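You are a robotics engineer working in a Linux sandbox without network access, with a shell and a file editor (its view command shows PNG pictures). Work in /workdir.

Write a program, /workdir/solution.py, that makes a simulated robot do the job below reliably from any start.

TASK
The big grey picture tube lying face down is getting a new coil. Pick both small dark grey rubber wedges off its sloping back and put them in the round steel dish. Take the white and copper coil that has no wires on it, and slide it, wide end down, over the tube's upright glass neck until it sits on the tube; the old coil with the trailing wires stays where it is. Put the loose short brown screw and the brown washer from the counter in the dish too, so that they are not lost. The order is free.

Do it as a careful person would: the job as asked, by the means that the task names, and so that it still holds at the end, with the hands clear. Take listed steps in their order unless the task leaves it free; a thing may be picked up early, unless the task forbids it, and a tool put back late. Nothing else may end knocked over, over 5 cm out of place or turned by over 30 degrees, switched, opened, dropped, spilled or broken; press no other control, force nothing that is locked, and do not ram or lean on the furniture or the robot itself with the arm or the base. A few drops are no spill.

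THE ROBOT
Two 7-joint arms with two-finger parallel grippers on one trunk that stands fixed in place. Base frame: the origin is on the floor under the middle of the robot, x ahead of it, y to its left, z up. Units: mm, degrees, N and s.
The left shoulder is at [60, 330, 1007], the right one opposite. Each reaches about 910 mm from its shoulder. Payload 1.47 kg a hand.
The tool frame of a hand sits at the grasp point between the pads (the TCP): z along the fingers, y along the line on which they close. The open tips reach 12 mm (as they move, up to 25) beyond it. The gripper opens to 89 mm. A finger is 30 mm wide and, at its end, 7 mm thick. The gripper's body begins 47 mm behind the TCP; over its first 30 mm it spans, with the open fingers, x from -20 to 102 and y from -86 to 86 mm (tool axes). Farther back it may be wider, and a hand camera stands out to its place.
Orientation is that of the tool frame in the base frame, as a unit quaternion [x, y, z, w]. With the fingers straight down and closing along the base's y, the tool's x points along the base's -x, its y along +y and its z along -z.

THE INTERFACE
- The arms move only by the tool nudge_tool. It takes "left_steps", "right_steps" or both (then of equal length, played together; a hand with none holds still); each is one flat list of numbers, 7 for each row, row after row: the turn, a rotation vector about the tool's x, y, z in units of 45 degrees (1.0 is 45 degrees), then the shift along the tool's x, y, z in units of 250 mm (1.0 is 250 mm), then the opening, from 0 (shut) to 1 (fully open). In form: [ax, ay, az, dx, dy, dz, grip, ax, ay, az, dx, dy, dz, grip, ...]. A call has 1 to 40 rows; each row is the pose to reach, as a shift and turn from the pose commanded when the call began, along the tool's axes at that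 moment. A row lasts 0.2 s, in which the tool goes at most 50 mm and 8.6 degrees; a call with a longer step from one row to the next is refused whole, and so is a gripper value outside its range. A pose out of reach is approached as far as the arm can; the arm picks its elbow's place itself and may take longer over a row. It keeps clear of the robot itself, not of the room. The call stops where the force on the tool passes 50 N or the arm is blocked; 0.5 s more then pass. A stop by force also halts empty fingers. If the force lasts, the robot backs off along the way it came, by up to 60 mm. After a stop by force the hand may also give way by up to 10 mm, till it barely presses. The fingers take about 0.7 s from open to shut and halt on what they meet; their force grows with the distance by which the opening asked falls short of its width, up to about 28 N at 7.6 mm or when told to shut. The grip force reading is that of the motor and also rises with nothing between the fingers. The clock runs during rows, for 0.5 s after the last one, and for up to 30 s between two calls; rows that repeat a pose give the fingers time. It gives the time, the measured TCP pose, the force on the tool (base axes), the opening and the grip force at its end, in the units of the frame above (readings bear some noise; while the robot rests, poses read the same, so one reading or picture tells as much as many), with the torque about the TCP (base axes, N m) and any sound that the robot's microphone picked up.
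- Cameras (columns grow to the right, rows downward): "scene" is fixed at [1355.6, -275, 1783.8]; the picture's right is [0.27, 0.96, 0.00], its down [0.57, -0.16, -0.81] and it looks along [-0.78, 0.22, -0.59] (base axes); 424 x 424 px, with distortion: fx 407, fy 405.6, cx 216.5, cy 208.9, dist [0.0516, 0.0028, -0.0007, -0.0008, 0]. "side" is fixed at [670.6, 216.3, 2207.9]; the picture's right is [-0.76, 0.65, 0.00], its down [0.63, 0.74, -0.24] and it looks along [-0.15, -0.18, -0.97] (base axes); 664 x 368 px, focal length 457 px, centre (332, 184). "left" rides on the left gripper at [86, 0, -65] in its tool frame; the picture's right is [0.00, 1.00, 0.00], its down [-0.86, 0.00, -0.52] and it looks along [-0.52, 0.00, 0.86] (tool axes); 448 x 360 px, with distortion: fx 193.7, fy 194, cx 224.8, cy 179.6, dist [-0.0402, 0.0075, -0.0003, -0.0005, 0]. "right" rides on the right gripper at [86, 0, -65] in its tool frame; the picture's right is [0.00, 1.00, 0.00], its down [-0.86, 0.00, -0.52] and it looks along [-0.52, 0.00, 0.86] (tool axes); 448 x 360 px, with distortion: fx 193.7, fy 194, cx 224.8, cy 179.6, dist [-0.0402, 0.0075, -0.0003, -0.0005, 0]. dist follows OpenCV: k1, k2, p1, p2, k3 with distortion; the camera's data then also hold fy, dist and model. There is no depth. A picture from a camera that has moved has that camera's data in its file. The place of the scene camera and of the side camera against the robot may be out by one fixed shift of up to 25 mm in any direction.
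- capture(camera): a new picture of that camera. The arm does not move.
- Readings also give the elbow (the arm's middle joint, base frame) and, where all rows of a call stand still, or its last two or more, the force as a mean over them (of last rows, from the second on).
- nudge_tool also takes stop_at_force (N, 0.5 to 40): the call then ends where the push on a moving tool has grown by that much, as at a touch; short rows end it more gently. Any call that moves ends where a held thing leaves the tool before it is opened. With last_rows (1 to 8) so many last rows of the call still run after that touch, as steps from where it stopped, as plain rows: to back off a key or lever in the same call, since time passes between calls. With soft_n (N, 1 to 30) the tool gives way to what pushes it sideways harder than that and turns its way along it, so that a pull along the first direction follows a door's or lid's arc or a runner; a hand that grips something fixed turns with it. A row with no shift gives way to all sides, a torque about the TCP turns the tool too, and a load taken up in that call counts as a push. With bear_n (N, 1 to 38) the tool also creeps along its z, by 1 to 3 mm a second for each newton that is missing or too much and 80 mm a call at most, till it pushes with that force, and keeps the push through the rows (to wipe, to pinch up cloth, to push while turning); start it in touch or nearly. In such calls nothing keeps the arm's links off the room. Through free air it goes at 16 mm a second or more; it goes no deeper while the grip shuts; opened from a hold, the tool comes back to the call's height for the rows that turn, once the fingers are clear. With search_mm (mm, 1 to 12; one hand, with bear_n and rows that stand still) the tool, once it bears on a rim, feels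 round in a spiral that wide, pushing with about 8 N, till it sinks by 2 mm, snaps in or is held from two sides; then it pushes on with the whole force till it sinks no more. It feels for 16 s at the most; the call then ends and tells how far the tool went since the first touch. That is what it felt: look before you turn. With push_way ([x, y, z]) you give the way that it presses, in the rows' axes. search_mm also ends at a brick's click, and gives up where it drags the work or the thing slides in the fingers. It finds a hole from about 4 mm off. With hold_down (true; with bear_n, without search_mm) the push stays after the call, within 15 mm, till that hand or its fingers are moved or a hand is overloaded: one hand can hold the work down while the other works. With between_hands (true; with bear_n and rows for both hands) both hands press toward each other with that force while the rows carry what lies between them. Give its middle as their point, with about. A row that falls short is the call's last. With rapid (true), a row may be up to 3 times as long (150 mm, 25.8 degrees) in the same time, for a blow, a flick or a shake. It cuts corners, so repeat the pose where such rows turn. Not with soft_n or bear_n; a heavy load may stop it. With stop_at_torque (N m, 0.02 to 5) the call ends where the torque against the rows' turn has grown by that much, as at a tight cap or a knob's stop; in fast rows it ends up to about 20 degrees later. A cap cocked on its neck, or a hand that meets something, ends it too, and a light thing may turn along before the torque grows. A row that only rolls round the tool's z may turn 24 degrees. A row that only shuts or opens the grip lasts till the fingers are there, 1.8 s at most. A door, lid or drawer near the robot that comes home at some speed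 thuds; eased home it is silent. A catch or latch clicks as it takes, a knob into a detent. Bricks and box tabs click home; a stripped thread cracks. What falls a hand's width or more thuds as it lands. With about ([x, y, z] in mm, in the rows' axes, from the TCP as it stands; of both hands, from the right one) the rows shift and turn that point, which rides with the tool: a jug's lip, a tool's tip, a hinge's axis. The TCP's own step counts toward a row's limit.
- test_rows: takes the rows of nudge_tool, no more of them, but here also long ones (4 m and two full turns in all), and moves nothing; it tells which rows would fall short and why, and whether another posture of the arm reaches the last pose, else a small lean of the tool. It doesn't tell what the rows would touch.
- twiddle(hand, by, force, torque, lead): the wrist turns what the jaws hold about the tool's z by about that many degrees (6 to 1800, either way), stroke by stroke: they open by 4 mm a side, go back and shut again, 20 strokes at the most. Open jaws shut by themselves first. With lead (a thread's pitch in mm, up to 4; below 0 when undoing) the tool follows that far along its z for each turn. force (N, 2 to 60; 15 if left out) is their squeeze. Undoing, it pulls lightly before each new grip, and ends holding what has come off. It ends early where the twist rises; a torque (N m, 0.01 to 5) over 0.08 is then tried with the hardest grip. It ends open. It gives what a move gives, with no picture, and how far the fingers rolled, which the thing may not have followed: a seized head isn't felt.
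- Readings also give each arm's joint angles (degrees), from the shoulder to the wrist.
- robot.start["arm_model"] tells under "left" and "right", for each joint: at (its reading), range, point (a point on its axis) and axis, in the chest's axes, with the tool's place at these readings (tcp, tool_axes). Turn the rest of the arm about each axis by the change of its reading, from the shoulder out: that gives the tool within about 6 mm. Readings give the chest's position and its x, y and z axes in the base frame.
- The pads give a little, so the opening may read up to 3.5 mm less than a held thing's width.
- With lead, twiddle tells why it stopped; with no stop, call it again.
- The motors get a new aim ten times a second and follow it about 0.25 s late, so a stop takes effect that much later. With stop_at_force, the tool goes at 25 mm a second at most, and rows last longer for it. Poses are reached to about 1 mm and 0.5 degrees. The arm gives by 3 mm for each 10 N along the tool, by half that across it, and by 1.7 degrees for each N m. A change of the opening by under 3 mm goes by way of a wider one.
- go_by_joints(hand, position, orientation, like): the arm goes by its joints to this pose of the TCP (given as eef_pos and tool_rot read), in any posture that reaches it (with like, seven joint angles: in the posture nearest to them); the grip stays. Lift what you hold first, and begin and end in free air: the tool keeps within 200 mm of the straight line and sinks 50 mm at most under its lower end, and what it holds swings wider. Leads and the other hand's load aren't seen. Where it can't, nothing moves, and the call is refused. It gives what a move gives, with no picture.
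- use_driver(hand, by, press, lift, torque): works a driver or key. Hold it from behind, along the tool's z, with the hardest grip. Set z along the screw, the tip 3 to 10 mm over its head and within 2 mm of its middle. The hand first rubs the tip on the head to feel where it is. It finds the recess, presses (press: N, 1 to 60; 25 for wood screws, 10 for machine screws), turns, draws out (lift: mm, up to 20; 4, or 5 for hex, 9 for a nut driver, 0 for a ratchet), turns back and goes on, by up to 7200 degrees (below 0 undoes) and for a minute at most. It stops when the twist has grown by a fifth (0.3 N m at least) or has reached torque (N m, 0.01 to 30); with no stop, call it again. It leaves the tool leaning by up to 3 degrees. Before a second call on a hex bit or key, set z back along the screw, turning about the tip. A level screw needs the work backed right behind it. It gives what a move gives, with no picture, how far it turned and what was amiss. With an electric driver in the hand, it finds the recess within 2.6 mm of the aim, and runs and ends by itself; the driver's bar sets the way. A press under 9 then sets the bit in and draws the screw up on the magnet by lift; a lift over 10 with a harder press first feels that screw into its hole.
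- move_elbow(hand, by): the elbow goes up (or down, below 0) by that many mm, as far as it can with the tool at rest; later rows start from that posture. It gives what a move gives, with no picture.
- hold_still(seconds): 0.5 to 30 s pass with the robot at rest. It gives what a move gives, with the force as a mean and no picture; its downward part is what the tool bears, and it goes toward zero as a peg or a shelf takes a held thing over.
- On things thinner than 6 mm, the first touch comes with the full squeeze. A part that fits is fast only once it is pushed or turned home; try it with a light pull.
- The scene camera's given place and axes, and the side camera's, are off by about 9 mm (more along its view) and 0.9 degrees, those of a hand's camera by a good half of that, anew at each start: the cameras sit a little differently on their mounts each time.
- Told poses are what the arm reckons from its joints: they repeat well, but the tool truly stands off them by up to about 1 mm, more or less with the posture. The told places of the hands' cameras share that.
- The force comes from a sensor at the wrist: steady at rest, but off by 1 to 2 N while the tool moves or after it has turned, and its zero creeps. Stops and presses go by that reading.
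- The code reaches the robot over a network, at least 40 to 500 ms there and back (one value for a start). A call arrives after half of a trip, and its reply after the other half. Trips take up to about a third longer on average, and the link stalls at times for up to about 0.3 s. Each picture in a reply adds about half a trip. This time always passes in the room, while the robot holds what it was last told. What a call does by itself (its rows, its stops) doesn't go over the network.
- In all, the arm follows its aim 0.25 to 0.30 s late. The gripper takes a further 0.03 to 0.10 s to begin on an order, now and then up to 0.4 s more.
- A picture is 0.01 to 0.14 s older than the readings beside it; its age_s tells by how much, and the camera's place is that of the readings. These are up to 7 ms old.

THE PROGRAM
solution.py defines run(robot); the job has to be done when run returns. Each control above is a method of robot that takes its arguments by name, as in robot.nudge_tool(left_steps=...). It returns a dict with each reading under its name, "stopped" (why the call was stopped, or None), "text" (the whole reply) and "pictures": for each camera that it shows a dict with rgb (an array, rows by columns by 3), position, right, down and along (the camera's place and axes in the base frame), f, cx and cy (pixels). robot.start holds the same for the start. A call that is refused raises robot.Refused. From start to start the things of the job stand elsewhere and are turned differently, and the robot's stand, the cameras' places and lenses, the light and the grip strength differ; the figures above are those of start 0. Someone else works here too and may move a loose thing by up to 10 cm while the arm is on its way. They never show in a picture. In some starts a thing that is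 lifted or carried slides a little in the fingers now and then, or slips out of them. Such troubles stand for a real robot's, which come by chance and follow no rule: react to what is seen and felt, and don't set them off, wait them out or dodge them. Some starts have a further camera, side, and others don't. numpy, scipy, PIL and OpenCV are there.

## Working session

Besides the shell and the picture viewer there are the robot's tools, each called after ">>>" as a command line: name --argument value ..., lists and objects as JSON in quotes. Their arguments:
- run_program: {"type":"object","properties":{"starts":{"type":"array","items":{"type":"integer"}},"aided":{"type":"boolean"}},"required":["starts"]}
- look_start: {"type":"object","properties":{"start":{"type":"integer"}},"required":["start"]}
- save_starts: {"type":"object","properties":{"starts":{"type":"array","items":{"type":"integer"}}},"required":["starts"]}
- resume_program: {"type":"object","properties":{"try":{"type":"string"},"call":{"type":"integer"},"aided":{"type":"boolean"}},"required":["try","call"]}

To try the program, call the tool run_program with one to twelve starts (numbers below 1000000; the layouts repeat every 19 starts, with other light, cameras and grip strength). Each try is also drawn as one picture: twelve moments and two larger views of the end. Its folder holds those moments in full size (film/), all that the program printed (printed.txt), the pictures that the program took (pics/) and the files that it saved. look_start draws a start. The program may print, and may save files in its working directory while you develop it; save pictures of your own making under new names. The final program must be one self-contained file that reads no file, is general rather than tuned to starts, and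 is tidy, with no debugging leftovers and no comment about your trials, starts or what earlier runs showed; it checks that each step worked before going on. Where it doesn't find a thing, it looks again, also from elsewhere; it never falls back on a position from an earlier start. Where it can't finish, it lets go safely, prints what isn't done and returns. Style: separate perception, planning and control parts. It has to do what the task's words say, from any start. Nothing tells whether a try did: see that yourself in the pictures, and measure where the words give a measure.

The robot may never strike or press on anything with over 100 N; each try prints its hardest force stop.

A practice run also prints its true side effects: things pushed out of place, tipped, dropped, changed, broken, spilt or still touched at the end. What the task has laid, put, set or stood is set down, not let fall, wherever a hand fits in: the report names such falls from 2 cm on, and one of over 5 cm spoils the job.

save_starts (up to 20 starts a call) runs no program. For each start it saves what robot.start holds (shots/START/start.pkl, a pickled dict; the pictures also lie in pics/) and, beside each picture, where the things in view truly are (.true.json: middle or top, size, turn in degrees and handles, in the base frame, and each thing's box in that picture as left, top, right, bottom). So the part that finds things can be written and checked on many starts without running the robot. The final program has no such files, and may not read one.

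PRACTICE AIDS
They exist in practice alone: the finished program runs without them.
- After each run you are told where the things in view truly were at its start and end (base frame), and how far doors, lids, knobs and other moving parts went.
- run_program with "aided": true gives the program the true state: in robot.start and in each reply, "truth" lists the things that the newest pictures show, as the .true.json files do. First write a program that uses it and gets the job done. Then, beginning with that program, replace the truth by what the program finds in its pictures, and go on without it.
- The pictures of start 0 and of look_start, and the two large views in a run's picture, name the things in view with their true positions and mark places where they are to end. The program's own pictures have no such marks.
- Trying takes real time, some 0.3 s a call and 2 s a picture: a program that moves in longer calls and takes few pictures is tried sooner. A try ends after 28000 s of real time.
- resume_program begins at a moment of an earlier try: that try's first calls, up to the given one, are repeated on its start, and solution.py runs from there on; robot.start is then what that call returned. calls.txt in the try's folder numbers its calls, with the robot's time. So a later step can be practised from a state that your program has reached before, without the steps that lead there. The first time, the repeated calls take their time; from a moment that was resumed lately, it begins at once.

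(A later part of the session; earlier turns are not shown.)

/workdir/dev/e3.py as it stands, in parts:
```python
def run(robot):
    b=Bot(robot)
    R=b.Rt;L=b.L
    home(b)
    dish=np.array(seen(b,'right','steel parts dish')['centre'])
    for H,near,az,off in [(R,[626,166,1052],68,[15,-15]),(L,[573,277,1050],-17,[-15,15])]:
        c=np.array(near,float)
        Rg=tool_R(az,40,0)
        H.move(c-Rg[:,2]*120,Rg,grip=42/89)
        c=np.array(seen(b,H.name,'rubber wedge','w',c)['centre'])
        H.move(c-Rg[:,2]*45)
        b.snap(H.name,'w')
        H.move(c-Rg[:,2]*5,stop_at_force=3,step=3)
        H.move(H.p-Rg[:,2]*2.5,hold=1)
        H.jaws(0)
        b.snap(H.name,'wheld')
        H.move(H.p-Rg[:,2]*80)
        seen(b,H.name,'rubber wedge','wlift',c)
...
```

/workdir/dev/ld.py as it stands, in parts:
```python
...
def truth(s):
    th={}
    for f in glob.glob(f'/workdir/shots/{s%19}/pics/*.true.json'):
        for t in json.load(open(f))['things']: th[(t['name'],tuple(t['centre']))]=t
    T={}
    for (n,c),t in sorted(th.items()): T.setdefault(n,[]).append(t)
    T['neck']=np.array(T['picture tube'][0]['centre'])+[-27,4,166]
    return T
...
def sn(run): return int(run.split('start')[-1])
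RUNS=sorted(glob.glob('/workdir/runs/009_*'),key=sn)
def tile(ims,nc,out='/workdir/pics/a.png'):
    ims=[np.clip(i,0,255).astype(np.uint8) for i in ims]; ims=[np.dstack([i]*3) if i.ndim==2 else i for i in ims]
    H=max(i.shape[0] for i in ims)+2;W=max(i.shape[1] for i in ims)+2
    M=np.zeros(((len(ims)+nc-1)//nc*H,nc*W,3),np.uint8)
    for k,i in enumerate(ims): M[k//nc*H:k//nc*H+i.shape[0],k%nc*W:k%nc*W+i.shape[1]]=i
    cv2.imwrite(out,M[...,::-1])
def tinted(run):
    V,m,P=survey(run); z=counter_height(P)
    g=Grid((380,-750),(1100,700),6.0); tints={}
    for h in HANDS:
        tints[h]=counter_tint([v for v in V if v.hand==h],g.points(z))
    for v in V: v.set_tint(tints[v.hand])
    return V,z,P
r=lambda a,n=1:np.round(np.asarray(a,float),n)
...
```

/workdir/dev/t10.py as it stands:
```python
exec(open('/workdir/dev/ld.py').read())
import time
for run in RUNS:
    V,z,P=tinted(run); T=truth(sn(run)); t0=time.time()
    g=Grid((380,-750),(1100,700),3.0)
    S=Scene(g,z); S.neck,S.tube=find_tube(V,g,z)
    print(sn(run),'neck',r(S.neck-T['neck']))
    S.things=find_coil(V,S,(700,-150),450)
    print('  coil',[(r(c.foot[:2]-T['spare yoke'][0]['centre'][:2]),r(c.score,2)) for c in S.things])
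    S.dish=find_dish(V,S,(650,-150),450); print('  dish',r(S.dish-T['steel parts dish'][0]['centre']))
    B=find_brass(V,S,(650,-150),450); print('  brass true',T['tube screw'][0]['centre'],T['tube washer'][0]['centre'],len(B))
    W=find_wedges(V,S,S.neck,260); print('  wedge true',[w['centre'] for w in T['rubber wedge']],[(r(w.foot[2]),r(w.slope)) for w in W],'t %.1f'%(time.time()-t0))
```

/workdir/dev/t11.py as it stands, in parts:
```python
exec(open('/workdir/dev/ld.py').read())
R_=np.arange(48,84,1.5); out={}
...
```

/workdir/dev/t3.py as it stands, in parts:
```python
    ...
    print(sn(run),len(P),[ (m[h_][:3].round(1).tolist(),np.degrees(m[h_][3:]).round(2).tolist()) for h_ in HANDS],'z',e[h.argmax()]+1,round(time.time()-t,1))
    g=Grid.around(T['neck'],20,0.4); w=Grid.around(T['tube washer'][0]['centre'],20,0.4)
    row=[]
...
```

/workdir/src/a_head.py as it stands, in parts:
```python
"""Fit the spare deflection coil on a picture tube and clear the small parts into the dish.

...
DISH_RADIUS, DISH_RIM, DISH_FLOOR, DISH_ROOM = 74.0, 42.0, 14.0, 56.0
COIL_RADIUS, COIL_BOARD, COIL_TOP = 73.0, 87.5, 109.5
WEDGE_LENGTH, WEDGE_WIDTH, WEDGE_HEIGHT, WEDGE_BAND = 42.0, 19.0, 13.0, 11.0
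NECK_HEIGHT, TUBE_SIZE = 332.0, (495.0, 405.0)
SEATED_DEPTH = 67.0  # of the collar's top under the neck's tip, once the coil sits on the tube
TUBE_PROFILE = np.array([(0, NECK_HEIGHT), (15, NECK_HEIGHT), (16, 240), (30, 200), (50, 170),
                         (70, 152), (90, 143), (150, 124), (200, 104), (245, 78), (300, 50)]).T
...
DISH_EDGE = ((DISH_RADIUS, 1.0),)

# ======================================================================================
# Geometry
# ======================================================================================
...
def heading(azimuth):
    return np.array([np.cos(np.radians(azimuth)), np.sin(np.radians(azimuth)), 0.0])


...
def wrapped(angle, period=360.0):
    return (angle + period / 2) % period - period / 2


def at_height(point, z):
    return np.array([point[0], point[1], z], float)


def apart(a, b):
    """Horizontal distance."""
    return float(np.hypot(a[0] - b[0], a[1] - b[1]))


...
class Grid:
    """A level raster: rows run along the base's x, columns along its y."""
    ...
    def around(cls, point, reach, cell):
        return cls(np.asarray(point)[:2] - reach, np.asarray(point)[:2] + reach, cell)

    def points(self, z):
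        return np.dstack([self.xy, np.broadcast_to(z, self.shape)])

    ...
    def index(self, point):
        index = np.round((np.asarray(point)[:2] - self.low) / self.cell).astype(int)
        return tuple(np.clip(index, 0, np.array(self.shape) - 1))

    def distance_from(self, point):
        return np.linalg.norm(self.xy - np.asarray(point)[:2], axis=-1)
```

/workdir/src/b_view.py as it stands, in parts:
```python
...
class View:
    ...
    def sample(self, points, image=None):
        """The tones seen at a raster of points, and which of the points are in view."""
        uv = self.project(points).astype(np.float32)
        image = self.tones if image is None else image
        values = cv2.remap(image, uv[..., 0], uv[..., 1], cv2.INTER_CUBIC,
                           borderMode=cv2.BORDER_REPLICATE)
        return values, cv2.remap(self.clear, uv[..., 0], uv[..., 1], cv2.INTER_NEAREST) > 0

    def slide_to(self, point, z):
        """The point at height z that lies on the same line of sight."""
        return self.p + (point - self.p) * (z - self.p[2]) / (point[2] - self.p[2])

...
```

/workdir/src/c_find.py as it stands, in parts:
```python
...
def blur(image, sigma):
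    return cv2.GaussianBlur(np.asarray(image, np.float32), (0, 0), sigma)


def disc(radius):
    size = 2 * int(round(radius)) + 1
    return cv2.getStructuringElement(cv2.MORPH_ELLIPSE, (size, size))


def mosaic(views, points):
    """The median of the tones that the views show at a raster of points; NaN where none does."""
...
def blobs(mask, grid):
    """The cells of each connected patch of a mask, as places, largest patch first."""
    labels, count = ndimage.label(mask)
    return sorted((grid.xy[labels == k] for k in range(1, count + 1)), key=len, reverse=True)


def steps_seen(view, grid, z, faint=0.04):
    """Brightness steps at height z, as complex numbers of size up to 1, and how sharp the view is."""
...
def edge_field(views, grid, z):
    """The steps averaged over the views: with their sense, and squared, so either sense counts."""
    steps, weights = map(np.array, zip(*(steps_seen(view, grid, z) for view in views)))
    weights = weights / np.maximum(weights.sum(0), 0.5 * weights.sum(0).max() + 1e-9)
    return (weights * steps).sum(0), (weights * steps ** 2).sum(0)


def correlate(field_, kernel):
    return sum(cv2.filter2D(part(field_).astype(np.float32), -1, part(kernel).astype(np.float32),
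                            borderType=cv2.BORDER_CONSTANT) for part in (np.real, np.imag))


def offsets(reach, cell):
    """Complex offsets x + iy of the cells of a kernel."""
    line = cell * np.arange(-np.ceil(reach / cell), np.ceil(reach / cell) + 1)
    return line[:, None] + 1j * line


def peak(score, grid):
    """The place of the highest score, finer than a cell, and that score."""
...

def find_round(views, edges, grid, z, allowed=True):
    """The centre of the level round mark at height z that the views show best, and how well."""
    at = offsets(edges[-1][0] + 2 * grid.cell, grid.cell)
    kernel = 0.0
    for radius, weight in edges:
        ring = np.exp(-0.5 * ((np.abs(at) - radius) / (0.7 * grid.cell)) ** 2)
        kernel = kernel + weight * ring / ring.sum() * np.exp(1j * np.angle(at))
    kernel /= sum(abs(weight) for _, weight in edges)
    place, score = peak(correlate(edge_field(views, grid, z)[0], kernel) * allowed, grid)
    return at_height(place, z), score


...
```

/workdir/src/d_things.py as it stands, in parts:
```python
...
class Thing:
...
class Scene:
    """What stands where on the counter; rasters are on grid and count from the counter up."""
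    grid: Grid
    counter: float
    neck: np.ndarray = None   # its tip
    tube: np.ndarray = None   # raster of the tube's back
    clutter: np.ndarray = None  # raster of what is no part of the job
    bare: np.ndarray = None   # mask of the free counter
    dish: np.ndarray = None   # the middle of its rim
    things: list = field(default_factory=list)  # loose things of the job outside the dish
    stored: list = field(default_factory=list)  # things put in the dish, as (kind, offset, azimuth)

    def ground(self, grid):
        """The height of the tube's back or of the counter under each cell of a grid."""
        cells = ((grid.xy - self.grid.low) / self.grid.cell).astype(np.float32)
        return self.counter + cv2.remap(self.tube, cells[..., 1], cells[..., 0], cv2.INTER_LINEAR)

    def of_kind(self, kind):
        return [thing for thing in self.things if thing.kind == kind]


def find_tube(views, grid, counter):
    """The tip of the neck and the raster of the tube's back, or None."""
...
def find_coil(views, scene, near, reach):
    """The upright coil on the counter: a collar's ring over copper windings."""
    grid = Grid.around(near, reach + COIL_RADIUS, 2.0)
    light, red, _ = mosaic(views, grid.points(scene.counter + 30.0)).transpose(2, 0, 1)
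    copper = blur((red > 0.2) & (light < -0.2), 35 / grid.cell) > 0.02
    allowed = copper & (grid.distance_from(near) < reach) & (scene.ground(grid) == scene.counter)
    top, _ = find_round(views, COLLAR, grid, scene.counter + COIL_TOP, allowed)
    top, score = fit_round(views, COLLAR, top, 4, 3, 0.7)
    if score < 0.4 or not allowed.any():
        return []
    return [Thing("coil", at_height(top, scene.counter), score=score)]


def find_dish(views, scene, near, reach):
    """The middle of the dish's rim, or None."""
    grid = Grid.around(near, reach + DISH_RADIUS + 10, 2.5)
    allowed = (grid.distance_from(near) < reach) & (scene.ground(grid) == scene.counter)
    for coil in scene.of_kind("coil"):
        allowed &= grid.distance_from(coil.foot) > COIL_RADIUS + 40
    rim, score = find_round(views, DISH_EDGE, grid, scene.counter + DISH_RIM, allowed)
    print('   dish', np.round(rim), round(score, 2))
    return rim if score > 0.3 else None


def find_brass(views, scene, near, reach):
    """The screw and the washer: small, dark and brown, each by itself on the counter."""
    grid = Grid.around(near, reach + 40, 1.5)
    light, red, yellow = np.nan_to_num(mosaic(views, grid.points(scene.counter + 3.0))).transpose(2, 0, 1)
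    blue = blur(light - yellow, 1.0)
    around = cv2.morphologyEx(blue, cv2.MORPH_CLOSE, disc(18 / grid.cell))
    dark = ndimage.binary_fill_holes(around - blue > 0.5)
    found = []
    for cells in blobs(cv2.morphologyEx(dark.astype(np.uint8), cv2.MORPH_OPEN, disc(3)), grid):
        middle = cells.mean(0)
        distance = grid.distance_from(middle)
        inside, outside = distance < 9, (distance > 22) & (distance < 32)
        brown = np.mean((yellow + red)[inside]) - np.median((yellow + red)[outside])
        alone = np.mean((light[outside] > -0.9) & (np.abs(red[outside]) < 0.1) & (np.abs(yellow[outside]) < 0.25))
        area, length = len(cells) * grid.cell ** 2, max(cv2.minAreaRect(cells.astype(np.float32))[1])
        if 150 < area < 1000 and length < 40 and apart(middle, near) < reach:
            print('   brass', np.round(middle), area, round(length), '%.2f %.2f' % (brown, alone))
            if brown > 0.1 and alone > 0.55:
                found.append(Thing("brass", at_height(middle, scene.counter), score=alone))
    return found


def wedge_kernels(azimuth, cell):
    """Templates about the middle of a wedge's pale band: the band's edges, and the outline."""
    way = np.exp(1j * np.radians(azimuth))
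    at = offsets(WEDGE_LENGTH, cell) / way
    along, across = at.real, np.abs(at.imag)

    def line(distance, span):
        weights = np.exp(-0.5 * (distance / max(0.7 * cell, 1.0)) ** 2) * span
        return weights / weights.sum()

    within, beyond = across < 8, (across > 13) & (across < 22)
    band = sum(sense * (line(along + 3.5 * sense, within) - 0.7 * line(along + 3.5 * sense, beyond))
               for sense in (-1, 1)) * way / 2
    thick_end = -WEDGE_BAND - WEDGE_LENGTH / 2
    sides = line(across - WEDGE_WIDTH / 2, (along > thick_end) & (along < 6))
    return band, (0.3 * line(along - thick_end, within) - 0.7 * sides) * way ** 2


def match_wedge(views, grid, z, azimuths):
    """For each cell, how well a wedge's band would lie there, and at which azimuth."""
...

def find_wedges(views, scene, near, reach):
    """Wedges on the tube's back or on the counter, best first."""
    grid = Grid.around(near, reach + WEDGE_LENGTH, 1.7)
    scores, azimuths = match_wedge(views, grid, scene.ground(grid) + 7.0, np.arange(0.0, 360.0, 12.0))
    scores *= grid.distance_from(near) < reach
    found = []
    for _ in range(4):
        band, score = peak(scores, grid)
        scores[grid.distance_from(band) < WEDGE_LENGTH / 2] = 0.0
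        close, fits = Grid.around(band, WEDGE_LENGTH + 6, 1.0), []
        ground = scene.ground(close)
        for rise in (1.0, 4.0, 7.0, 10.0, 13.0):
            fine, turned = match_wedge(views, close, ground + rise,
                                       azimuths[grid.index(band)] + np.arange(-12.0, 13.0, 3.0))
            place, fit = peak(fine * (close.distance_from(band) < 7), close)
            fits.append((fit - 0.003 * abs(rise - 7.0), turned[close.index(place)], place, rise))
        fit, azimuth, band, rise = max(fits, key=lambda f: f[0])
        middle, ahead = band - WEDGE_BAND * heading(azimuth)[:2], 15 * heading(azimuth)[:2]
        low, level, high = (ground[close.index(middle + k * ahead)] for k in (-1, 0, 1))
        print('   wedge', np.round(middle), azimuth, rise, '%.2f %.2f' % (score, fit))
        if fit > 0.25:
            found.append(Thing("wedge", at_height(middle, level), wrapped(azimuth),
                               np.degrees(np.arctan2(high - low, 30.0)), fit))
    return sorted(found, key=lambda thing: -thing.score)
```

```bash
cd /workdir && python3 - <<'E'
s=open('src/c_find.py').read()
s=s[:s.index('def find_round')]+'''def match_round(views, edges, grid, z):
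    """For each cell, how well the views show a level round mark about it at height z."""
    signed, either = edge_field(views, grid, z)
    at, score = offsets(edges[-1][0] + 2 * grid.cell, grid.cell), 0.0
    outward = np.exp(1j * np.angle(at))
    for radius, sense, weight in edges:
        ring = np.exp(-0.5 * ((np.abs(at) - radius) / (0.7 * grid.cell)) ** 2)
        ring *= weight / ring.sum()
        score += correlate(signed, sense * ring * outward) if sense else correlate(either, ring * outward ** 2)
    return score


def fit_round(views, edges, guess, reach, rise, cell):
    """The centre of a round mark within reach of a guess and rise of its height, and its score."""
    fits = []
    for z in guess[2] + np.arange(-rise, rise + 0.1, 1.5):
        centre = np.mean([view.slide_to(guess, z) for view in views], axis=0)
        grid = Grid.around(centre, reach + edges[-1][0] + 3 * cell, cell)
        place, score = peak(match_round(views, edges, grid, z) * (grid.distance_from(centre) < reach), grid)
        fits.append((at_height(place, z), score))
    return max(fits, key=lambda fit: fit[1])
'''
open('src/c_find.py','w').write(s)
s=open('src/a_head.py').read()
a=s.index('TUBE_PROFILE'); b=s.index('# =====')
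s=s[:a]+'''TUBE_PROFILE = np.array([(0, NECK_HEIGHT), (15, NECK_HEIGHT), (16, 240), (30, 200), (50, 168),
                         (70, 149), (150, 126), (200, 104), (245, 78), (300, 50)]).T

# Round marks as concentric edges: radius, sense (1 is brighter outside, 0 is either) and weight.
NECK_TIP = ((3.0, 1, 0.65), (6.5, -1, 0.35))
COLLAR = ((15.0, 1, 0.6), (18.5, -1, 0.4))
DISH_RIM_EDGE = ((72.5, 1, 0.3), (73.5, 0, 0.35))
DISH_FLOOR_EDGE = ((62.0, 0, 0.35),)


'''+s[b:]
open('src/a_head.py','w').write(s)
s=open('src/d_things.py').read()
s=s.replace('''    top, _ = find_round(views, COLLAR, grid, scene.counter + COIL_TOP, allowed)
    top, score = fit_round(views, COLLAR, top, 4, 3, 0.7)
''','''    top, _ = peak(match_round(views, COLLAR, grid, scene.counter + COIL_TOP) * allowed, grid)
    top, score = fit_round(views, COLLAR, at_height(top, scene.counter + COIL_TOP), 4, 3, 0.7)
''')
s=s.replace('''    rim, score = find_round(views, DISH_EDGE, grid, scene.counter + DISH_RIM, allowed)
    print('   dish', np.round(rim), round(score, 2))
    return rim if score > 0.3 else None
''','''    scores = (match_round(views, DISH_RIM_EDGE, grid, scene.counter + DISH_RIM) +
              match_round(views, DISH_FLOOR_EDGE, grid, scene.counter + DISH_FLOOR - 2))
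    middle, score = peak(scores * allowed, grid)
    print('   dish', np.round(middle), round(score, 2), round(float((scores*allowed)[grid.distance_from(middle)>25].max()),2))
    return at_height(middle, scene.counter) if score > 0.3 else None
''')
s=s.replace("the middle of its rim","the middle of its foot").replace("The middle of the dish's rim","The middle of the dish's foot")
s=s.replace('''        print('   wedge', np.round(middle), azimuth, rise, '%.2f %.2f' % (score, fit))
''','''        light, _, yellow = mosaic(views, close.points(ground + rise)).transpose(2, 0, 1)
        at = (close.xy - band) @ [1, 1j] / np.exp(1j * np.radians(azimuth))
        on_band = (np.abs(at.real) < 2.5) & (np.abs(at.imag) < 7)
        on_body = (np.abs(at.real + 16) < 8) & (np.abs(at.imag) < 6)
        beside = (np.abs(at.real + 10) < 20) & (np.abs(np.abs(at.imag) - 22) < 5)
        print('   wedge', np.round(middle), azimuth, rise, '%.2f %.2f' % (score, fit), 'band-body', r([light[on_band].mean()-light[on_body].mean(), yellow[on_band].mean()-yellow[on_body].mean()],2),'body',r([light[on_body].mean(),light[on_body].std(),yellow[on_body].mean(),light[on_body].mean()-np.percentile(light[beside],30),light[beside].std()],2))
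''')
open('src/d_things.py','w').write(s)
E
python3 -W ignore dev/t10.py | grep -E "dish|  wedge \[|neck" | cut -c1-150
```

```text
1 neck [-0.8  2.2  0.8]
   dish [521. -94.] 0.6 0.27
  dish [  0.2   1.9 -18.7]
   wedge [577. 217.] 69.0 7.0 0.48 0.53 band-body [0.44 0.11] body [-0.87  0.04 -0.2  -0.12  0.03]
   wedge [520. 329.] 342.0 13.0 0.44 0.57 band-body [0.4  0.13] body [-0.83  0.02 -0.21  0.08  0.08]
   wedge [588. 457.] 63.0 4.0 0.41 0.50 band-body [ 0.29 -0.06] body [-0.23  0.13 -0.26  0.14  0.2 ]
   wedge [568. 449.] 207.0 4.0 0.38 0.47 band-body [0.12 0.13] body [-0.36  0.04 -0.34  0.49  0.26]
2 neck [ 1.6 -1.3 -1.1]
   dish [505.  -2.] 0.57 0.29
  dish [  4.   -1.1 -19.1]
   wedge [575. 376.] 339.0 10.0 0.48 0.59 band-body [0.41 0.13] body [-0.79  0.02 -0.21  0.13  0.17]
   wedge [629. 263.] 72.0 10.0 0.38 0.46 band-body [0.47 0.12] body [-0.89  0.05 -0.2  -0.14  0.04]
   wedge [663. 502.] 111.0 1.0 0.32 0.40 band-body [0.16 0.03] body [-0.07  0.09 -0.25  0.76  0.44]
   wedge [670. 499.] 243.0 1.0 0.31 0.37 band-body [0.4  0.12] body [-0.38  0.21 -0.28  0.37  0.42]
3 neck [ 0.2 -0.5 -2.3]
   dish [ 586. -297.] 0.63 0.24
  dish [ -0.2   1.6 -21.8]
   wedge [622. 227.] 342.0 13.0 0.43 0.56 band-body [0.43 0.12] body [-0.92  0.01 -0.18  0.01  0.1 ]
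   wedge [699. 374.] 246.0 4.0 0.43 0.51 band-body [ 0.42 -0.03] body [-0.38  0.08 -0.3   0.15  0.32]
   wedge [667. 350.] 216.0 4.0 0.43 0.50 band-body [0.08 0.18] body [-0.32  0.1  -0.4   0.51  0.32]
   wedge [667. 372.] 288.0 4.0 0.40 0.47 band-body [ 0.12 -0.11] body [-0.22  0.1  -0.26  0.65  0.34]
5 neck [ 0.2  0.2 -2.9]
   dish [499. -80.] 0.62 0.26
  dish [  2.1   1.  -20.9]
   wedge [573. 327.] 342.0 10.0 0.50 0.62 band-body [0.49 0.13] body [-0.83  0.03 -0.2   0.19  0.19]
   wedge [627. 215.] 72.0 10.0 0.44 0.52 band-body [0.5 0.1] body [-0.92  0.03 -0.19 -0.13  0.06]
   wedge [640. 453.] 66.0 1.0 0.36 0.53 band-body [ 0.28 -0.08] body [-0.13  0.12 -0.22  0.17  0.21]
   wedge [638. 449.] 243.0 1.0 0.34 0.51 band-body [0.02 0.13] body [-0.08  0.14 -0.28  0.24  0.25]
7 neck [-0.5 -0.5 -1.1]
   dish [ 627. -191.] 0.62 0.26
  dish [  0.5  -0.7 -20.6]
   wedge [622. 227.] 339.0 10.0 0.44 0.55 band-body [0.46 0.13] body [-0.91  0.03 -0.18  0.18  0.21]
   wedge [677. 114.] 69.0 10.0 0.41 0.54 band-body [0.43 0.11] body [-0.91  0.05 -0.19 -0.09  0.05]
   wedge [667. 372.] 288.0 1.0 0.40 0.48 band-body [ 0.13 -0.12] body [-0.16  0.1  -0.22  0.65  0.34]
   wedge [689. 353.] 66.0 1.0 0.39 0.51 band-body [ 0.26 -0.07] body [-0.17  0.12 -0.22  0.15  0.19]
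8 neck [ 0.3 -0.2 -2. ]
   dish [ 548. -214.] 0.58 0.27
  dish [ -1.6  -1.8 -21.5]
   wedge [677. 163.] 69.0 10.0 0.46 0.52 band-body [0.35 0.09] body [-0.89  0.02 -0.19 -0.09  0.05]
   wedge [665. 422.] 288.0 4.0 0.42 0.49 band-body [ 0.11 -0.13] body [-0.2   0.09 -0.23  0.66  0.34]
   wedge [688. 404.] 63.0 4.0 0.41 0.48 band-body [ 0.23 -0.07] body [-0.18  0.11 -0.23  0.17  0.19]
   wedge [670. 398.] 207.0 1.0 0.39 0.46 band-body [0.09 0.12] body [-0.33  0.03 -0.33  0.49  0.26]
11 neck [-1.7 -0.2 -2.3]
   dish [610. -61.] 0.59 0.29
  dish [ -2.5  -0.3 -20.3]
   wedge [674. 214.] 69.0 10.0 0.49 0.52 band-body [0.48 0.09] body [-0.87  0.02 -0.2  -0.1   0.05]
   wedge [619. 326.] 342.0 10.0 0.45 0.56 band-body [0.47 0.13] body [-0.82  0.02 -0.22  0.1   0.12]
   wedge [687. 453.] 66.0 1.0 0.37 0.54 band-body [ 0.27 -0.07] body [-0.17  0.13 -0.27  0.18  0.2 ]
   wedge [665. 472.] 288.0 1.0 0.35 0.47 band-body [ 0.13 -0.12] body [-0.17  0.11 -0.26  0.68  0.35]
12 neck [ 0.   0.7 -2.6]
   dish [ 635. -117.] 0.6 0.27
  dish [  1.5  -0.1 -20.6]
   wedge [622. 277.] 342.0 10.0 0.52 0.59 band-body [0.53 0.13] body [-0.88  0.02 -0.19  0.22  0.21]
   wedge [676. 165.] 69.0 10.0 0.44 0.47 band-body [0.5 0.1] body [-0.85  0.06 -0.19 -0.06  0.1 ]
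   wedge [698. 425.] 246.0 1.0 0.37 0.52 band-body [ 0.43 -0.02] body [-0.31  0.09 -0.26  0.16  0.38]
   wedge [686. 400.] 243.0 1.0 0.34 0.47 band-body [0.05 0.13] body [-0.13  0.15 -0.28  0.2   0.24]
14 neck [-0.8 -1.  -0.5]
   dish [ 484. -154.] 0.6 0.22
  dish [ -1.8  -1.  -18.5]
   wedge [571. 276.] 345.0 10.0 0.47 0.54 band-body [0.46 0.14] body [-0.93  0.05 -0.2   0.09  0.16]
   wedge [625. 165.] 69.0 10.0 0.42 0.55 band-body [0.41 0.11] body [-0.91  0.04 -0.19 -0.11  0.05]
   wedge [648. 423.] 249.0 1.0 0.34 0.50 band-body [ 0.41 -0.03] body [-0.31  0.09 -0.27  0.17  0.34]
   wedge [662. 409.] 84.0 7.0 0.33 0.35 band-body [-0.06  0.13] body [-0.22  0.11 -0.28  0.66  0.44]
17 neck [-0.8 -1.3 -2.8]
   dish [518. -64.] 0.6 0.28
  dish [  0.1  -1.4 -20.8]
   wedge [571. 326.] 342.0 10.0 0.52 0.62 band-body [0.46 0.13] body [-0.86  0.03 -0.2   0.21  0.19]
   wedge [626. 212.] 72.0 10.0 0.43 0.48 band-body [0.49 0.11] body [-0.93  0.03 -0.2  -0.09  0.08]
   wedge [637. 452.] 63.0 1.0 0.36 0.49 band-body [ 0.3  -0.06] body [-0.18  0.11 -0.24  0.13  0.19]
   wedge [634. 447.] 243.0 4.0 0.34 0.46 band-body [0.01 0.12] body [-0.12  0.14 -0.28  0.19  0.23]
```

```bash
cd /workdir && python3 - <<'E'
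s=open('src/d_things.py').read()
s=s.replace('''    print('   dish', np.round(middle), round(score, 2), round(float((scores*allowed)[grid.distance_from(middle)>25].max()),2))
    return at_height(middle, scene.counter) if score > 0.3 else None''','''    trace("dish", middle, score)
    return at_height(middle, scene.counter) if score > 0.33 else None''')
s=s.replace('''    if score < 0.4 or not allowed.any():''','''    trace("coil", top, score)
    if score < 0.4 or not allowed.any():''')
a=s.index('def find_brass'); b=s.index('def wedge_kernels')
s=s[:a]+'''def find_brass(views, scene, near, reach):
    """The screw and the washer: small, dark and brown, each by itself on the counter."""
    grid = Grid.around(near, reach + 40, 1.5)
    tones = np.nan_to_num(mosaic(views, grid.points(scene.counter + 3.0)))
    light, red, yellow = tones.transpose(2, 0, 1)
    blue = blur(light - yellow, 1.0)
    around = cv2.morphologyEx(blue, cv2.MORPH_CLOSE, disc(18 / grid.cell))
    dark = ndimage.binary_fill_holes(around - blue > 0.5).astype(np.uint8)
    counter = (light > -0.9) & (np.abs(red) < 0.1) & (np.abs(yellow) < 0.25)
    found = []
    for cells in blobs(cv2.morphologyEx(dark, cv2.MORPH_OPEN, disc(3)), grid):
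        middle, length = cells.mean(0), max(cv2.minAreaRect(cells.astype(np.float32))[1])
        if not (170 < len(cells) * grid.cell ** 2 < 1000 and length < 40
                and apart(middle, near) < reach and scene.is_open(middle)):
            continue
        distance = grid.distance_from(middle)
        inside, outside = distance < 9, (distance > 22) & (distance < 32)
        brown = np.mean((yellow + red)[inside]) - np.median((yellow + red)[outside])
        trace("brass", middle, len(cells) * grid.cell ** 2, brown, counter[outside].mean())
        if brown > 0.2 and counter[outside].mean() > 0.5:
            found.append(Thing("brass", at_height(middle, scene.counter), score=counter[outside].mean()))
    return sorted(found, key=lambda thing: -thing.score)


'''+s[b:]
a=s.index('def find_wedges')
s=s[:a]+'''def has_wedge_colours(tones, grid, band, azimuth):
    """A wedge's band is paler and yellower than its body, and the body is plain."""
    at = (grid.xy - band) @ [1, 1j] / np.exp(1j * np.radians(azimuth))
    on_band = tones[(np.abs(at.real) < 2.5) & (np.abs(at.imag) < 7)]
    on_body = tones[(np.abs(at.real + 16) < 8) & (np.abs(at.imag) < 6)]
    paler, _, yellower = on_band.mean(0) - on_body.mean(0)
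    return paler > 0.2 and yellower > 0.04 and on_body[:, 0].std() < 0.12 and on_body[:, 0].mean() < -0.4


def fit_wedge(views, scene, band, azimuth):
    """A wedge's place and direction, given roughly where its band lies."""
    grid, fits = Grid.around(band, WEDGE_LENGTH + 6, 1.0), []
    ground = scene.ground(grid)
    for rise in (-5.0, -2.5, 0.0, 2.5, 5.0) if len(views) > 1 else (0.0,):
        scores, azimuths = match_wedge(views, grid, ground + WEDGE_BAND_HEIGHT + rise,
                                       azimuth + np.arange(-12.0, 13.0, 3.0))
        place, score = peak(scores * (grid.distance_from(band) < 7), grid)
        fits.append((score - 0.004 * abs(rise), azimuths[grid.index(place)], place))
    score, azimuth, band = max(fits, key=lambda fit: fit[0])
    way = heading(azimuth)[:2]
    middle = band - WEDGE_BAND * way
    low, level, high = (ground[grid.index(middle + k * way)] for k in (-15, 0, 15))
    trace("wedge", middle, azimuth, score)
    return Thing("wedge", at_height(middle, level), wrapped(azimuth),
                 float(np.degrees(np.arctan2(high - low, 30.0))), score)


def find_wedges(views, scene, near, reach):
    """Wedges on the tube's back or on the counter, best first."""
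    grid = Grid.around(near, reach + WEDGE_LENGTH, 1.7)
    z = scene.ground(grid) + WEDGE_BAND_HEIGHT
    scores, azimuths = match_wedge(views, grid, z, np.arange(0.0, 360.0, 12.0))
    scores *= grid.distance_from(near) < reach
    tones, found = mosaic(views, grid.points(z)), []
    for _ in range(40):
        band, score = peak(scores, grid)
        if score < 0.22:
            break
        azimuth = azimuths[grid.index(band)]
        is_wedge = scene.is_open(band) and has_wedge_colours(tones, grid, band, azimuth)
        if is_wedge:
            found.append(fit_wedge(views, scene, band, azimuth))
        scores[grid.distance_from(band) < (WEDGE_WIDTH if is_wedge else 8)] = 0.0
    return sorted((wedge for wedge in found if wedge.score > 0.3), key=lambda wedge: -wedge.score)


def map_counter(views, scene):
    """Fill in how far the counter goes, where it is free, and how high the clutter on it stands.

    A thing's height is the level at which its edges agree between the views.
    """
    grid, levels, agreement = scene.grid, np.arange(0.0, 250.0, 5.0), []
    for level in levels:
        steps, weights = map(np.array, zip(*(steps_seen(view, grid, scene.counter + level) for view in views)))
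        steps, count = steps * (weights > 0), (weights > 0).sum(0)
        pairs = np.abs(steps.sum(0)) ** 2 - (np.abs(steps) ** 2).sum(0)
        agreement.append(blur(pairs / np.maximum(count * (count - 1), 6), 2.0))
    agreement, height = np.max(agreement, axis=0), levels[np.argmax(agreement, axis=0)]
    flat = np.concatenate([cells for cells in blobs((agreement > 0.35) & (height < 10), grid)
                           if len(cells) > 150])
    extent = np.zeros(grid.shape, np.uint8)
    cv2.fillConvexPoly(extent, cv2.convexHull(np.int32((flat - grid.low)[:, ::-1] / grid.cell)), 1)
    plain, count = 0, 0
    for view in views:
        tones, seen = view.sample(grid.points(scene.counter))
        light, red, yellow = blur(tones, 1.0).transpose(2, 0, 1)
        smooth = blur(np.abs(steps_seen(view, grid, scene.counter)[0]), 2.0) < 0.4
        plain += seen & smooth & (light > -0.6) & (np.abs(red) < 0.06) & (np.abs(yellow) < 0.1)
        count += seen
    covered = cv2.morphologyEx(np.uint8(plain < 0.3 * count), cv2.MORPH_OPEN, disc(20 / grid.cell)) > 0
    covered &= ndimage.distance_transform_edt(scene.tube == 0) * grid.cell > 50
    for foot, radius in [(scene.dish, 105)] + [(coil.foot, 130) for coil in scene.of_kind("coil")]:
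        covered &= grid.distance_from(foot) > radius
    sure = cv2.morphologyEx(np.uint8((agreement > 0.22) & covered), cv2.MORPH_OPEN, disc(1))
    scene.extent = extent > 0
    scene.clutter = cv2.dilate(np.float32(height * sure), disc(12 / grid.cell)) * covered * extent
'''
s=s.replace('''    bare: np.ndarray = None   # mask of the free counter
''','''    extent: np.ndarray = None  # mask of the counter
''')
s=s.replace('''    def of_kind(self''','''    def is_open(self, place):
        """Whether a small thing at this place would lie in the open: in no dish, coil or clutter."""
        cell = self.grid.index(place)
        return (self.extent[cell] and self.clutter[cell] < 30 and apart(place, self.dish) > DISH_RADIUS + 5
                and all(apart(place, coil.foot) > COIL_RADIUS + 5 for coil in self.of_kind("coil")))

    def of_kind(self''')
open('src/d_things.py','w').write(s)
s=open('src/a_head.py').read()
s=s.replace('''WEDGE_LENGTH, WEDGE_WIDTH, WEDGE_HEIGHT, WEDGE_BAND = 42.0, 19.0, 13.0, 11.0
''','''WEDGE_LENGTH, WEDGE_WIDTH, WEDGE_HEIGHT = 42.0, 19.0, 13.0
WEDGE_BAND, WEDGE_BAND_HEIGHT = 11.0, 9.0  # the pale band, from the middle toward the thin end
''')
s=s.replace('''# ======================================================================================
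# Geometry''','''def trace(*what):
    print(*[np.round(w, 2 if np.ndim(w) == 0 else 1) if isinstance(w, (float, np.floating, np.ndarray)) else w for w in what])


# ======================================================================================
# Geometry''')
open('src/a_head.py','w').write(s)
E
cat > dev/t10.py <<'E'
exec(open('/workdir/dev/ld.py').read())
import time
ims=[]
trace=lambda *a:None
for run in RUNS:
    V,z,P=tinted(run); T=truth(sn(run)); t0=time.time()
    g=Grid((380,-750),(1100,700),3.0)
    S=Scene(g,z); S.neck,S.tube=find_tube(V,g,z)
    S.things=find_coil(V,S,(700,-150),450)
    S.dish=find_dish(V,S,(650,-150),450)
    map_counter(V,S)
    B=find_brass(V,S,(650,-150),450)
    W=find_wedges(V,S,(650,50),550)
    e=lambda t,L:r(min((t.foot[:2]-x['centre'][:2] for x in L),key=np.linalg.norm),0)
    print(sn(run),'B',[(e(b,T['tube screw']+T['tube washer']),float(r(b.score,2))) for b in B],'W',[(e(w,T['rubber wedge']),int(w.azimuth),round(w.slope),float(r(w.score,2))) for w in W],'t %.1f'%(time.time()-t0))
    S.things+=B+W
    pickle.dump(S.__dict__|{'grid':None,'things':[t.__dict__ for t in S.things]},open(run+'/scene.cache','wb'))
    H=np.maximum(S.clutter,S.tube); im=cv2.applyColorMap(H.clip(0,255).astype(np.uint8),cv2.COLORMAP_JET)[...,::-1].copy(); im[H==0]=200; im[~S.extent]//=2
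    tc=np.array(T['picture tube'][0]['centre'])
    for c,rad in ((tc+[-47,-801,0],32),(tc+[-151,-801,0],43),(S.dish,74),(S.things[0].foot,73))+tuple((t.foot,12) for t in B+W):
        cv2.circle(im,g.index(c)[::-1],int(rad/3),(0,0,0),1)
    ims.append(im[::-1,::-1])
tile(ims,3)
E
python3 -W ignore dev/t10.py | sed 's/array//g'
```

```text
1 B [(([2., 5.]), 1.0), (([3., 3.]), 1.0)] W [(([ 473., -242.]), 0, 0, 0.31)] t 9.2
2 B [(([3., 0.]), 1.0), (([ 2., -1.]), 1.0)] W [(([ 2., -1.]), -21, 16, 0.6), (([ 3., -4.]), 72, 16, 0.46)] t 9.8
3 B [(([-1.,  3.]), 1.0), (([1., 2.]), 1.0)] W [(([ 0., -2.]), 69, 16, 0.57), (([-1., -0.]), -18, 16, 0.55), (([ 448., -207.]), 6, 0, 0.39)] t 10.1
5 B [(([1., 4.]), 1.0), (([1., 1.]), 0.81)] W [(([-0.,  1.]), -18, 16, 0.62), (([ 2., -1.]), 72, 16, 0.52)] t 9.7
7 B [(([0., 1.]), 1.0), (([ 2., -0.]), 1.0)] W [(([-1., -1.]), -21, 16, 0.57), (([-0., -2.]), 69, 16, 0.53)] t 9.7
8 B [(([-2.,  0.]), 1.0), (([1., 1.]), 1.0)] W [(([ 1., -3.]), 69, 16, 0.52), (([-2., -0.]), -18, 16, 0.5)] t 9.7
11 B [(([-2.,  0.]), 1.0), (([0., 0.]), 1.0)] W [(([-4., -0.]), -18, 16, 0.55), (([-0., -2.]), 72, 16, 0.54)] t 10.3
12 B [(([2., 1.]), 1.0), (([2., 1.]), 1.0)] W [(([-1.,  1.]), -18, 16, 0.62), (([ 1., -1.]), 72, 16, 0.48), (([ 451., -211.]), -27, 0, 0.32)] t 10.5
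14 B [(([-2., -1.]), 1.0), (([-1., -2.]), 1.0)] W [(([-1., -1.]), 69, 16, 0.56), (([-2., -1.]), -15, 16, 0.54)] t 10.0
17 B [(([-0., -0.]), 1.0), (([-1., -1.]), 1.0)] W [(([-2., -1.]), -18, 16, 0.64), (([ 0., -4.]), 72, 16, 0.5), (([300., 171.]), 90, 0, 0.39)] t 10.2
```

View /workdir/pics/a.png

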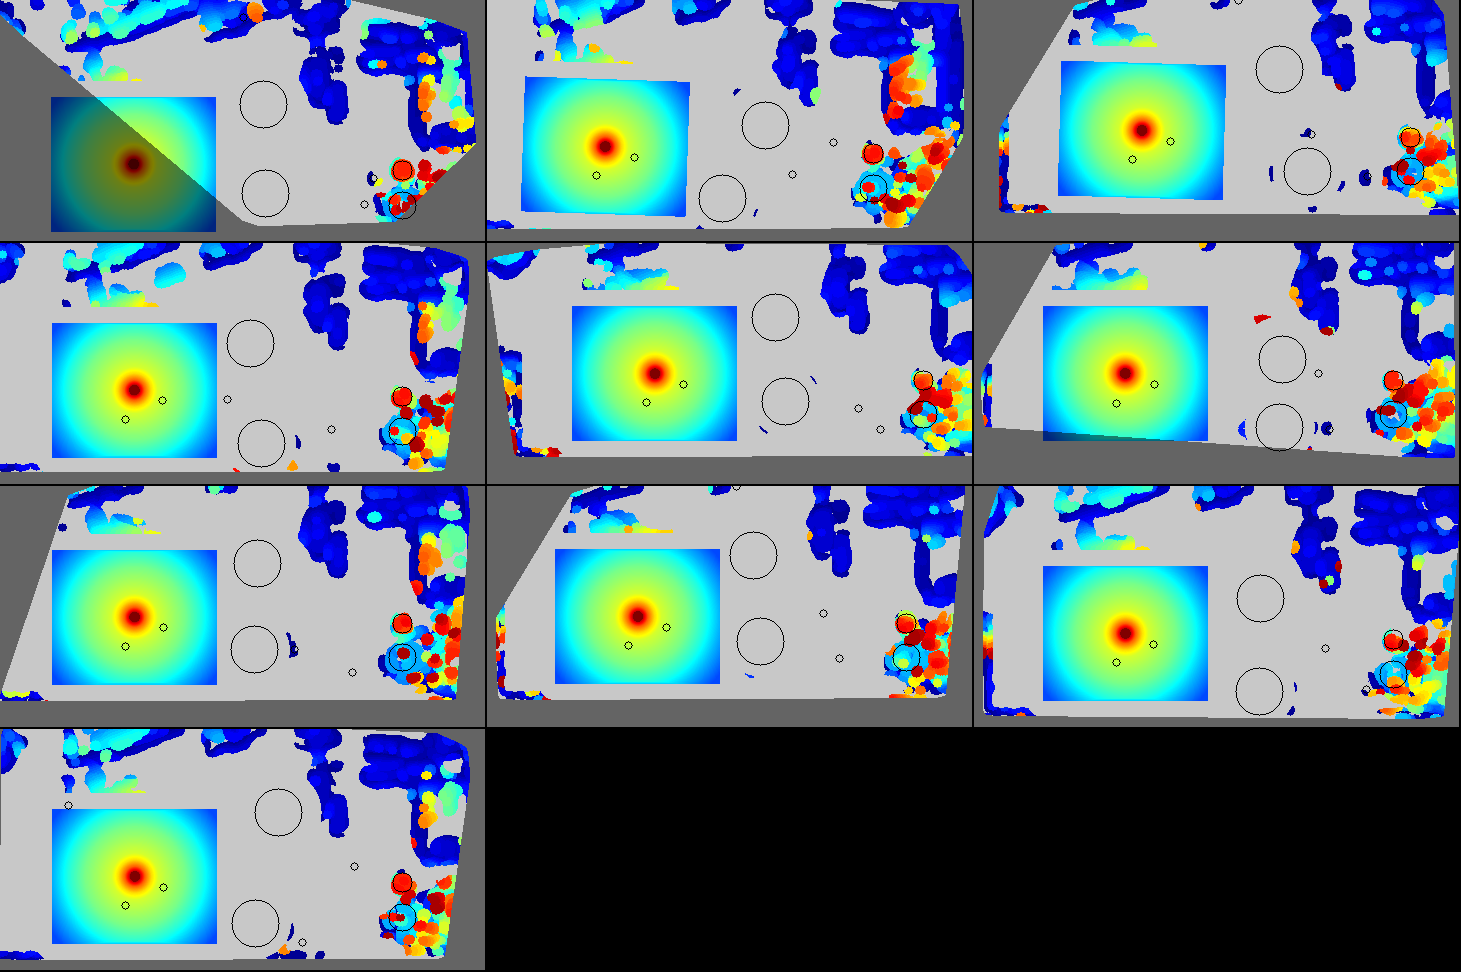

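```bash
cd /workdir && python3 - <<'E'
s=open('src/d_things.py').read()
a=s.index('def map_counter')
s=s[:a]+'''def edge_heights(views, grid, counter):
    """For each cell, the height at which the views' edges agree best, and how well they do."""
    levels, agreement = np.arange(0.0, 250.0, 5.0), []
    for level in levels:
        steps, weights = map(np.array, zip(*(steps_seen(view, grid, counter + level) for view in views)))
        steps, count = steps * (weights > 0), (weights > 0).sum(0)
        pairs = np.abs(steps.sum(0)) ** 2 - (np.abs(steps) ** 2).sum(0)
        agreement.append(blur(pairs / np.maximum(count * (count - 1), 6), 2.0))
    return levels[np.argmax(agreement, axis=0)], np.max(agreement, axis=0)


def covered_cells(views, grid, counter):
    """Where hardly a view shows the plain counter; joints and scratches are too thin to count."""
    plain, count = 0, 0
    for view in views:
        tones, seen = view.sample(grid.points(counter))
        light, red, yellow = blur(tones, 1.0).transpose(2, 0, 1)
        smooth = blur(np.abs(steps_seen(view, grid, counter)[0]), 2.0) < 0.4
        plain += seen & smooth & (light > -0.6) & (np.abs(red) < 0.06) & (np.abs(yellow) < 0.1)
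        count += seen
    return plain < 0.3 * count


def map_counter(views, scene):
    """Fill in how far the counter goes and how high the clutter on it stands."""
    grid = scene.grid
    height, agreement = edge_heights(views, grid, scene.counter)
    known = scene.tube > 0
    for foot in [scene.dish] + [coil.foot for coil in scene.of_kind("coil")]:
        known |= grid.distance_from(foot) < DISH_RADIUS
    flat = [cells for cells in blobs((agreement > 0.35) & (height < 10), grid) if len(cells) > 150]
    cells = np.int32((np.concatenate(flat + [grid.xy[known]]) - grid.low)[:, ::-1] / grid.cell)
    scene.extent = cv2.fillConvexPoly(np.zeros(grid.shape, np.uint8), cv2.convexHull(cells), 1) > 0
    covered = covered_cells(views, grid, scene.counter) & scene.extent
    covered &= ndimage.distance_transform_edt(~known) * grid.cell > 35
    covered = cv2.morphologyEx(np.uint8(covered), cv2.MORPH_OPEN, disc(24 / grid.cell))
    height = cv2.medianBlur(np.uint8(height * (agreement > 0.24) * covered), 5)
    scene.clutter = np.float32(cv2.dilate(height, disc(12 / grid.cell)) * covered)
'''
s=s.replace("if wedge.score > 0.3)","if wedge.score > 0.33)")
open('src/d_things.py','w').write(s)
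E
python3 -W ignore dev/t10.py | sed 's/array//g'
```

```text
1 B [(([2., 5.]), 1.0), (([3., 3.]), 1.0)] W [(([-2.,  2.]), -18, 16, 0.58), (([-0.,  1.]), 69, 16, 0.54), (([ 452., -203.]), 48, 0, 0.39)] t 10.3
2 B [(([3., 0.]), 1.0), (([ 2., -1.]), 1.0)] W [(([ 2., -1.]), -21, 16, 0.6), (([ 3., -4.]), 72, 16, 0.46), (([ 452., -206.]), 48, 0, 0.4)] t 9.4
3 B [(([-1.,  3.]), 1.0), (([1., 2.]), 1.0)] W [(([ 0., -2.]), 69, 16, 0.57), (([-1., -0.]), -18, 16, 0.55), (([ 448., -207.]), 6, 0, 0.39)] t 9.6
5 B [(([1., 4.]), 1.0), (([1., 1.]), 0.81)] W [(([-0.,  1.]), -18, 16, 0.62), (([ 2., -1.]), 72, 16, 0.52), (([ 449., -204.]), 48, 0, 0.36)] t 9.9
7 B [(([0., 1.]), 1.0), (([ 2., -0.]), 1.0)] W [(([-1., -1.]), -21, 16, 0.57), (([-0., -2.]), 69, 16, 0.53)] t 9.5
8 B [(([-2.,  0.]), 1.0), (([1., 1.]), 1.0)] W [(([ 1., -3.]), 69, 16, 0.52), (([-2., -0.]), -18, 16, 0.5)] t 9.6
11 B [(([-2.,  0.]), 1.0), (([0., 0.]), 1.0)] W [(([-4., -0.]), -18, 16, 0.55), (([-0., -2.]), 72, 16, 0.54)] t 9.9
12 B [(([2., 1.]), 1.0), (([2., 1.]), 1.0)] W [(([-1.,  1.]), -18, 16, 0.62), (([ 1., -1.]), 72, 16, 0.48)] t 10.3
14 B [(([-2., -1.]), 1.0), (([-1., -2.]), 1.0)] W [(([-1., -1.]), 69, 16, 0.56), (([-2., -1.]), -15, 16, 0.54), (([ 448., -207.]), 42, 0, 0.4)] t 10.2
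17 B [(([-0., -0.]), 1.0), (([-1., -1.]), 1.0)] W [(([-2., -1.]), -18, 16, 0.64), (([ 0., -4.]), 72, 16, 0.5), (([300., 171.]), 90, 0, 0.39)] t 9.6
```

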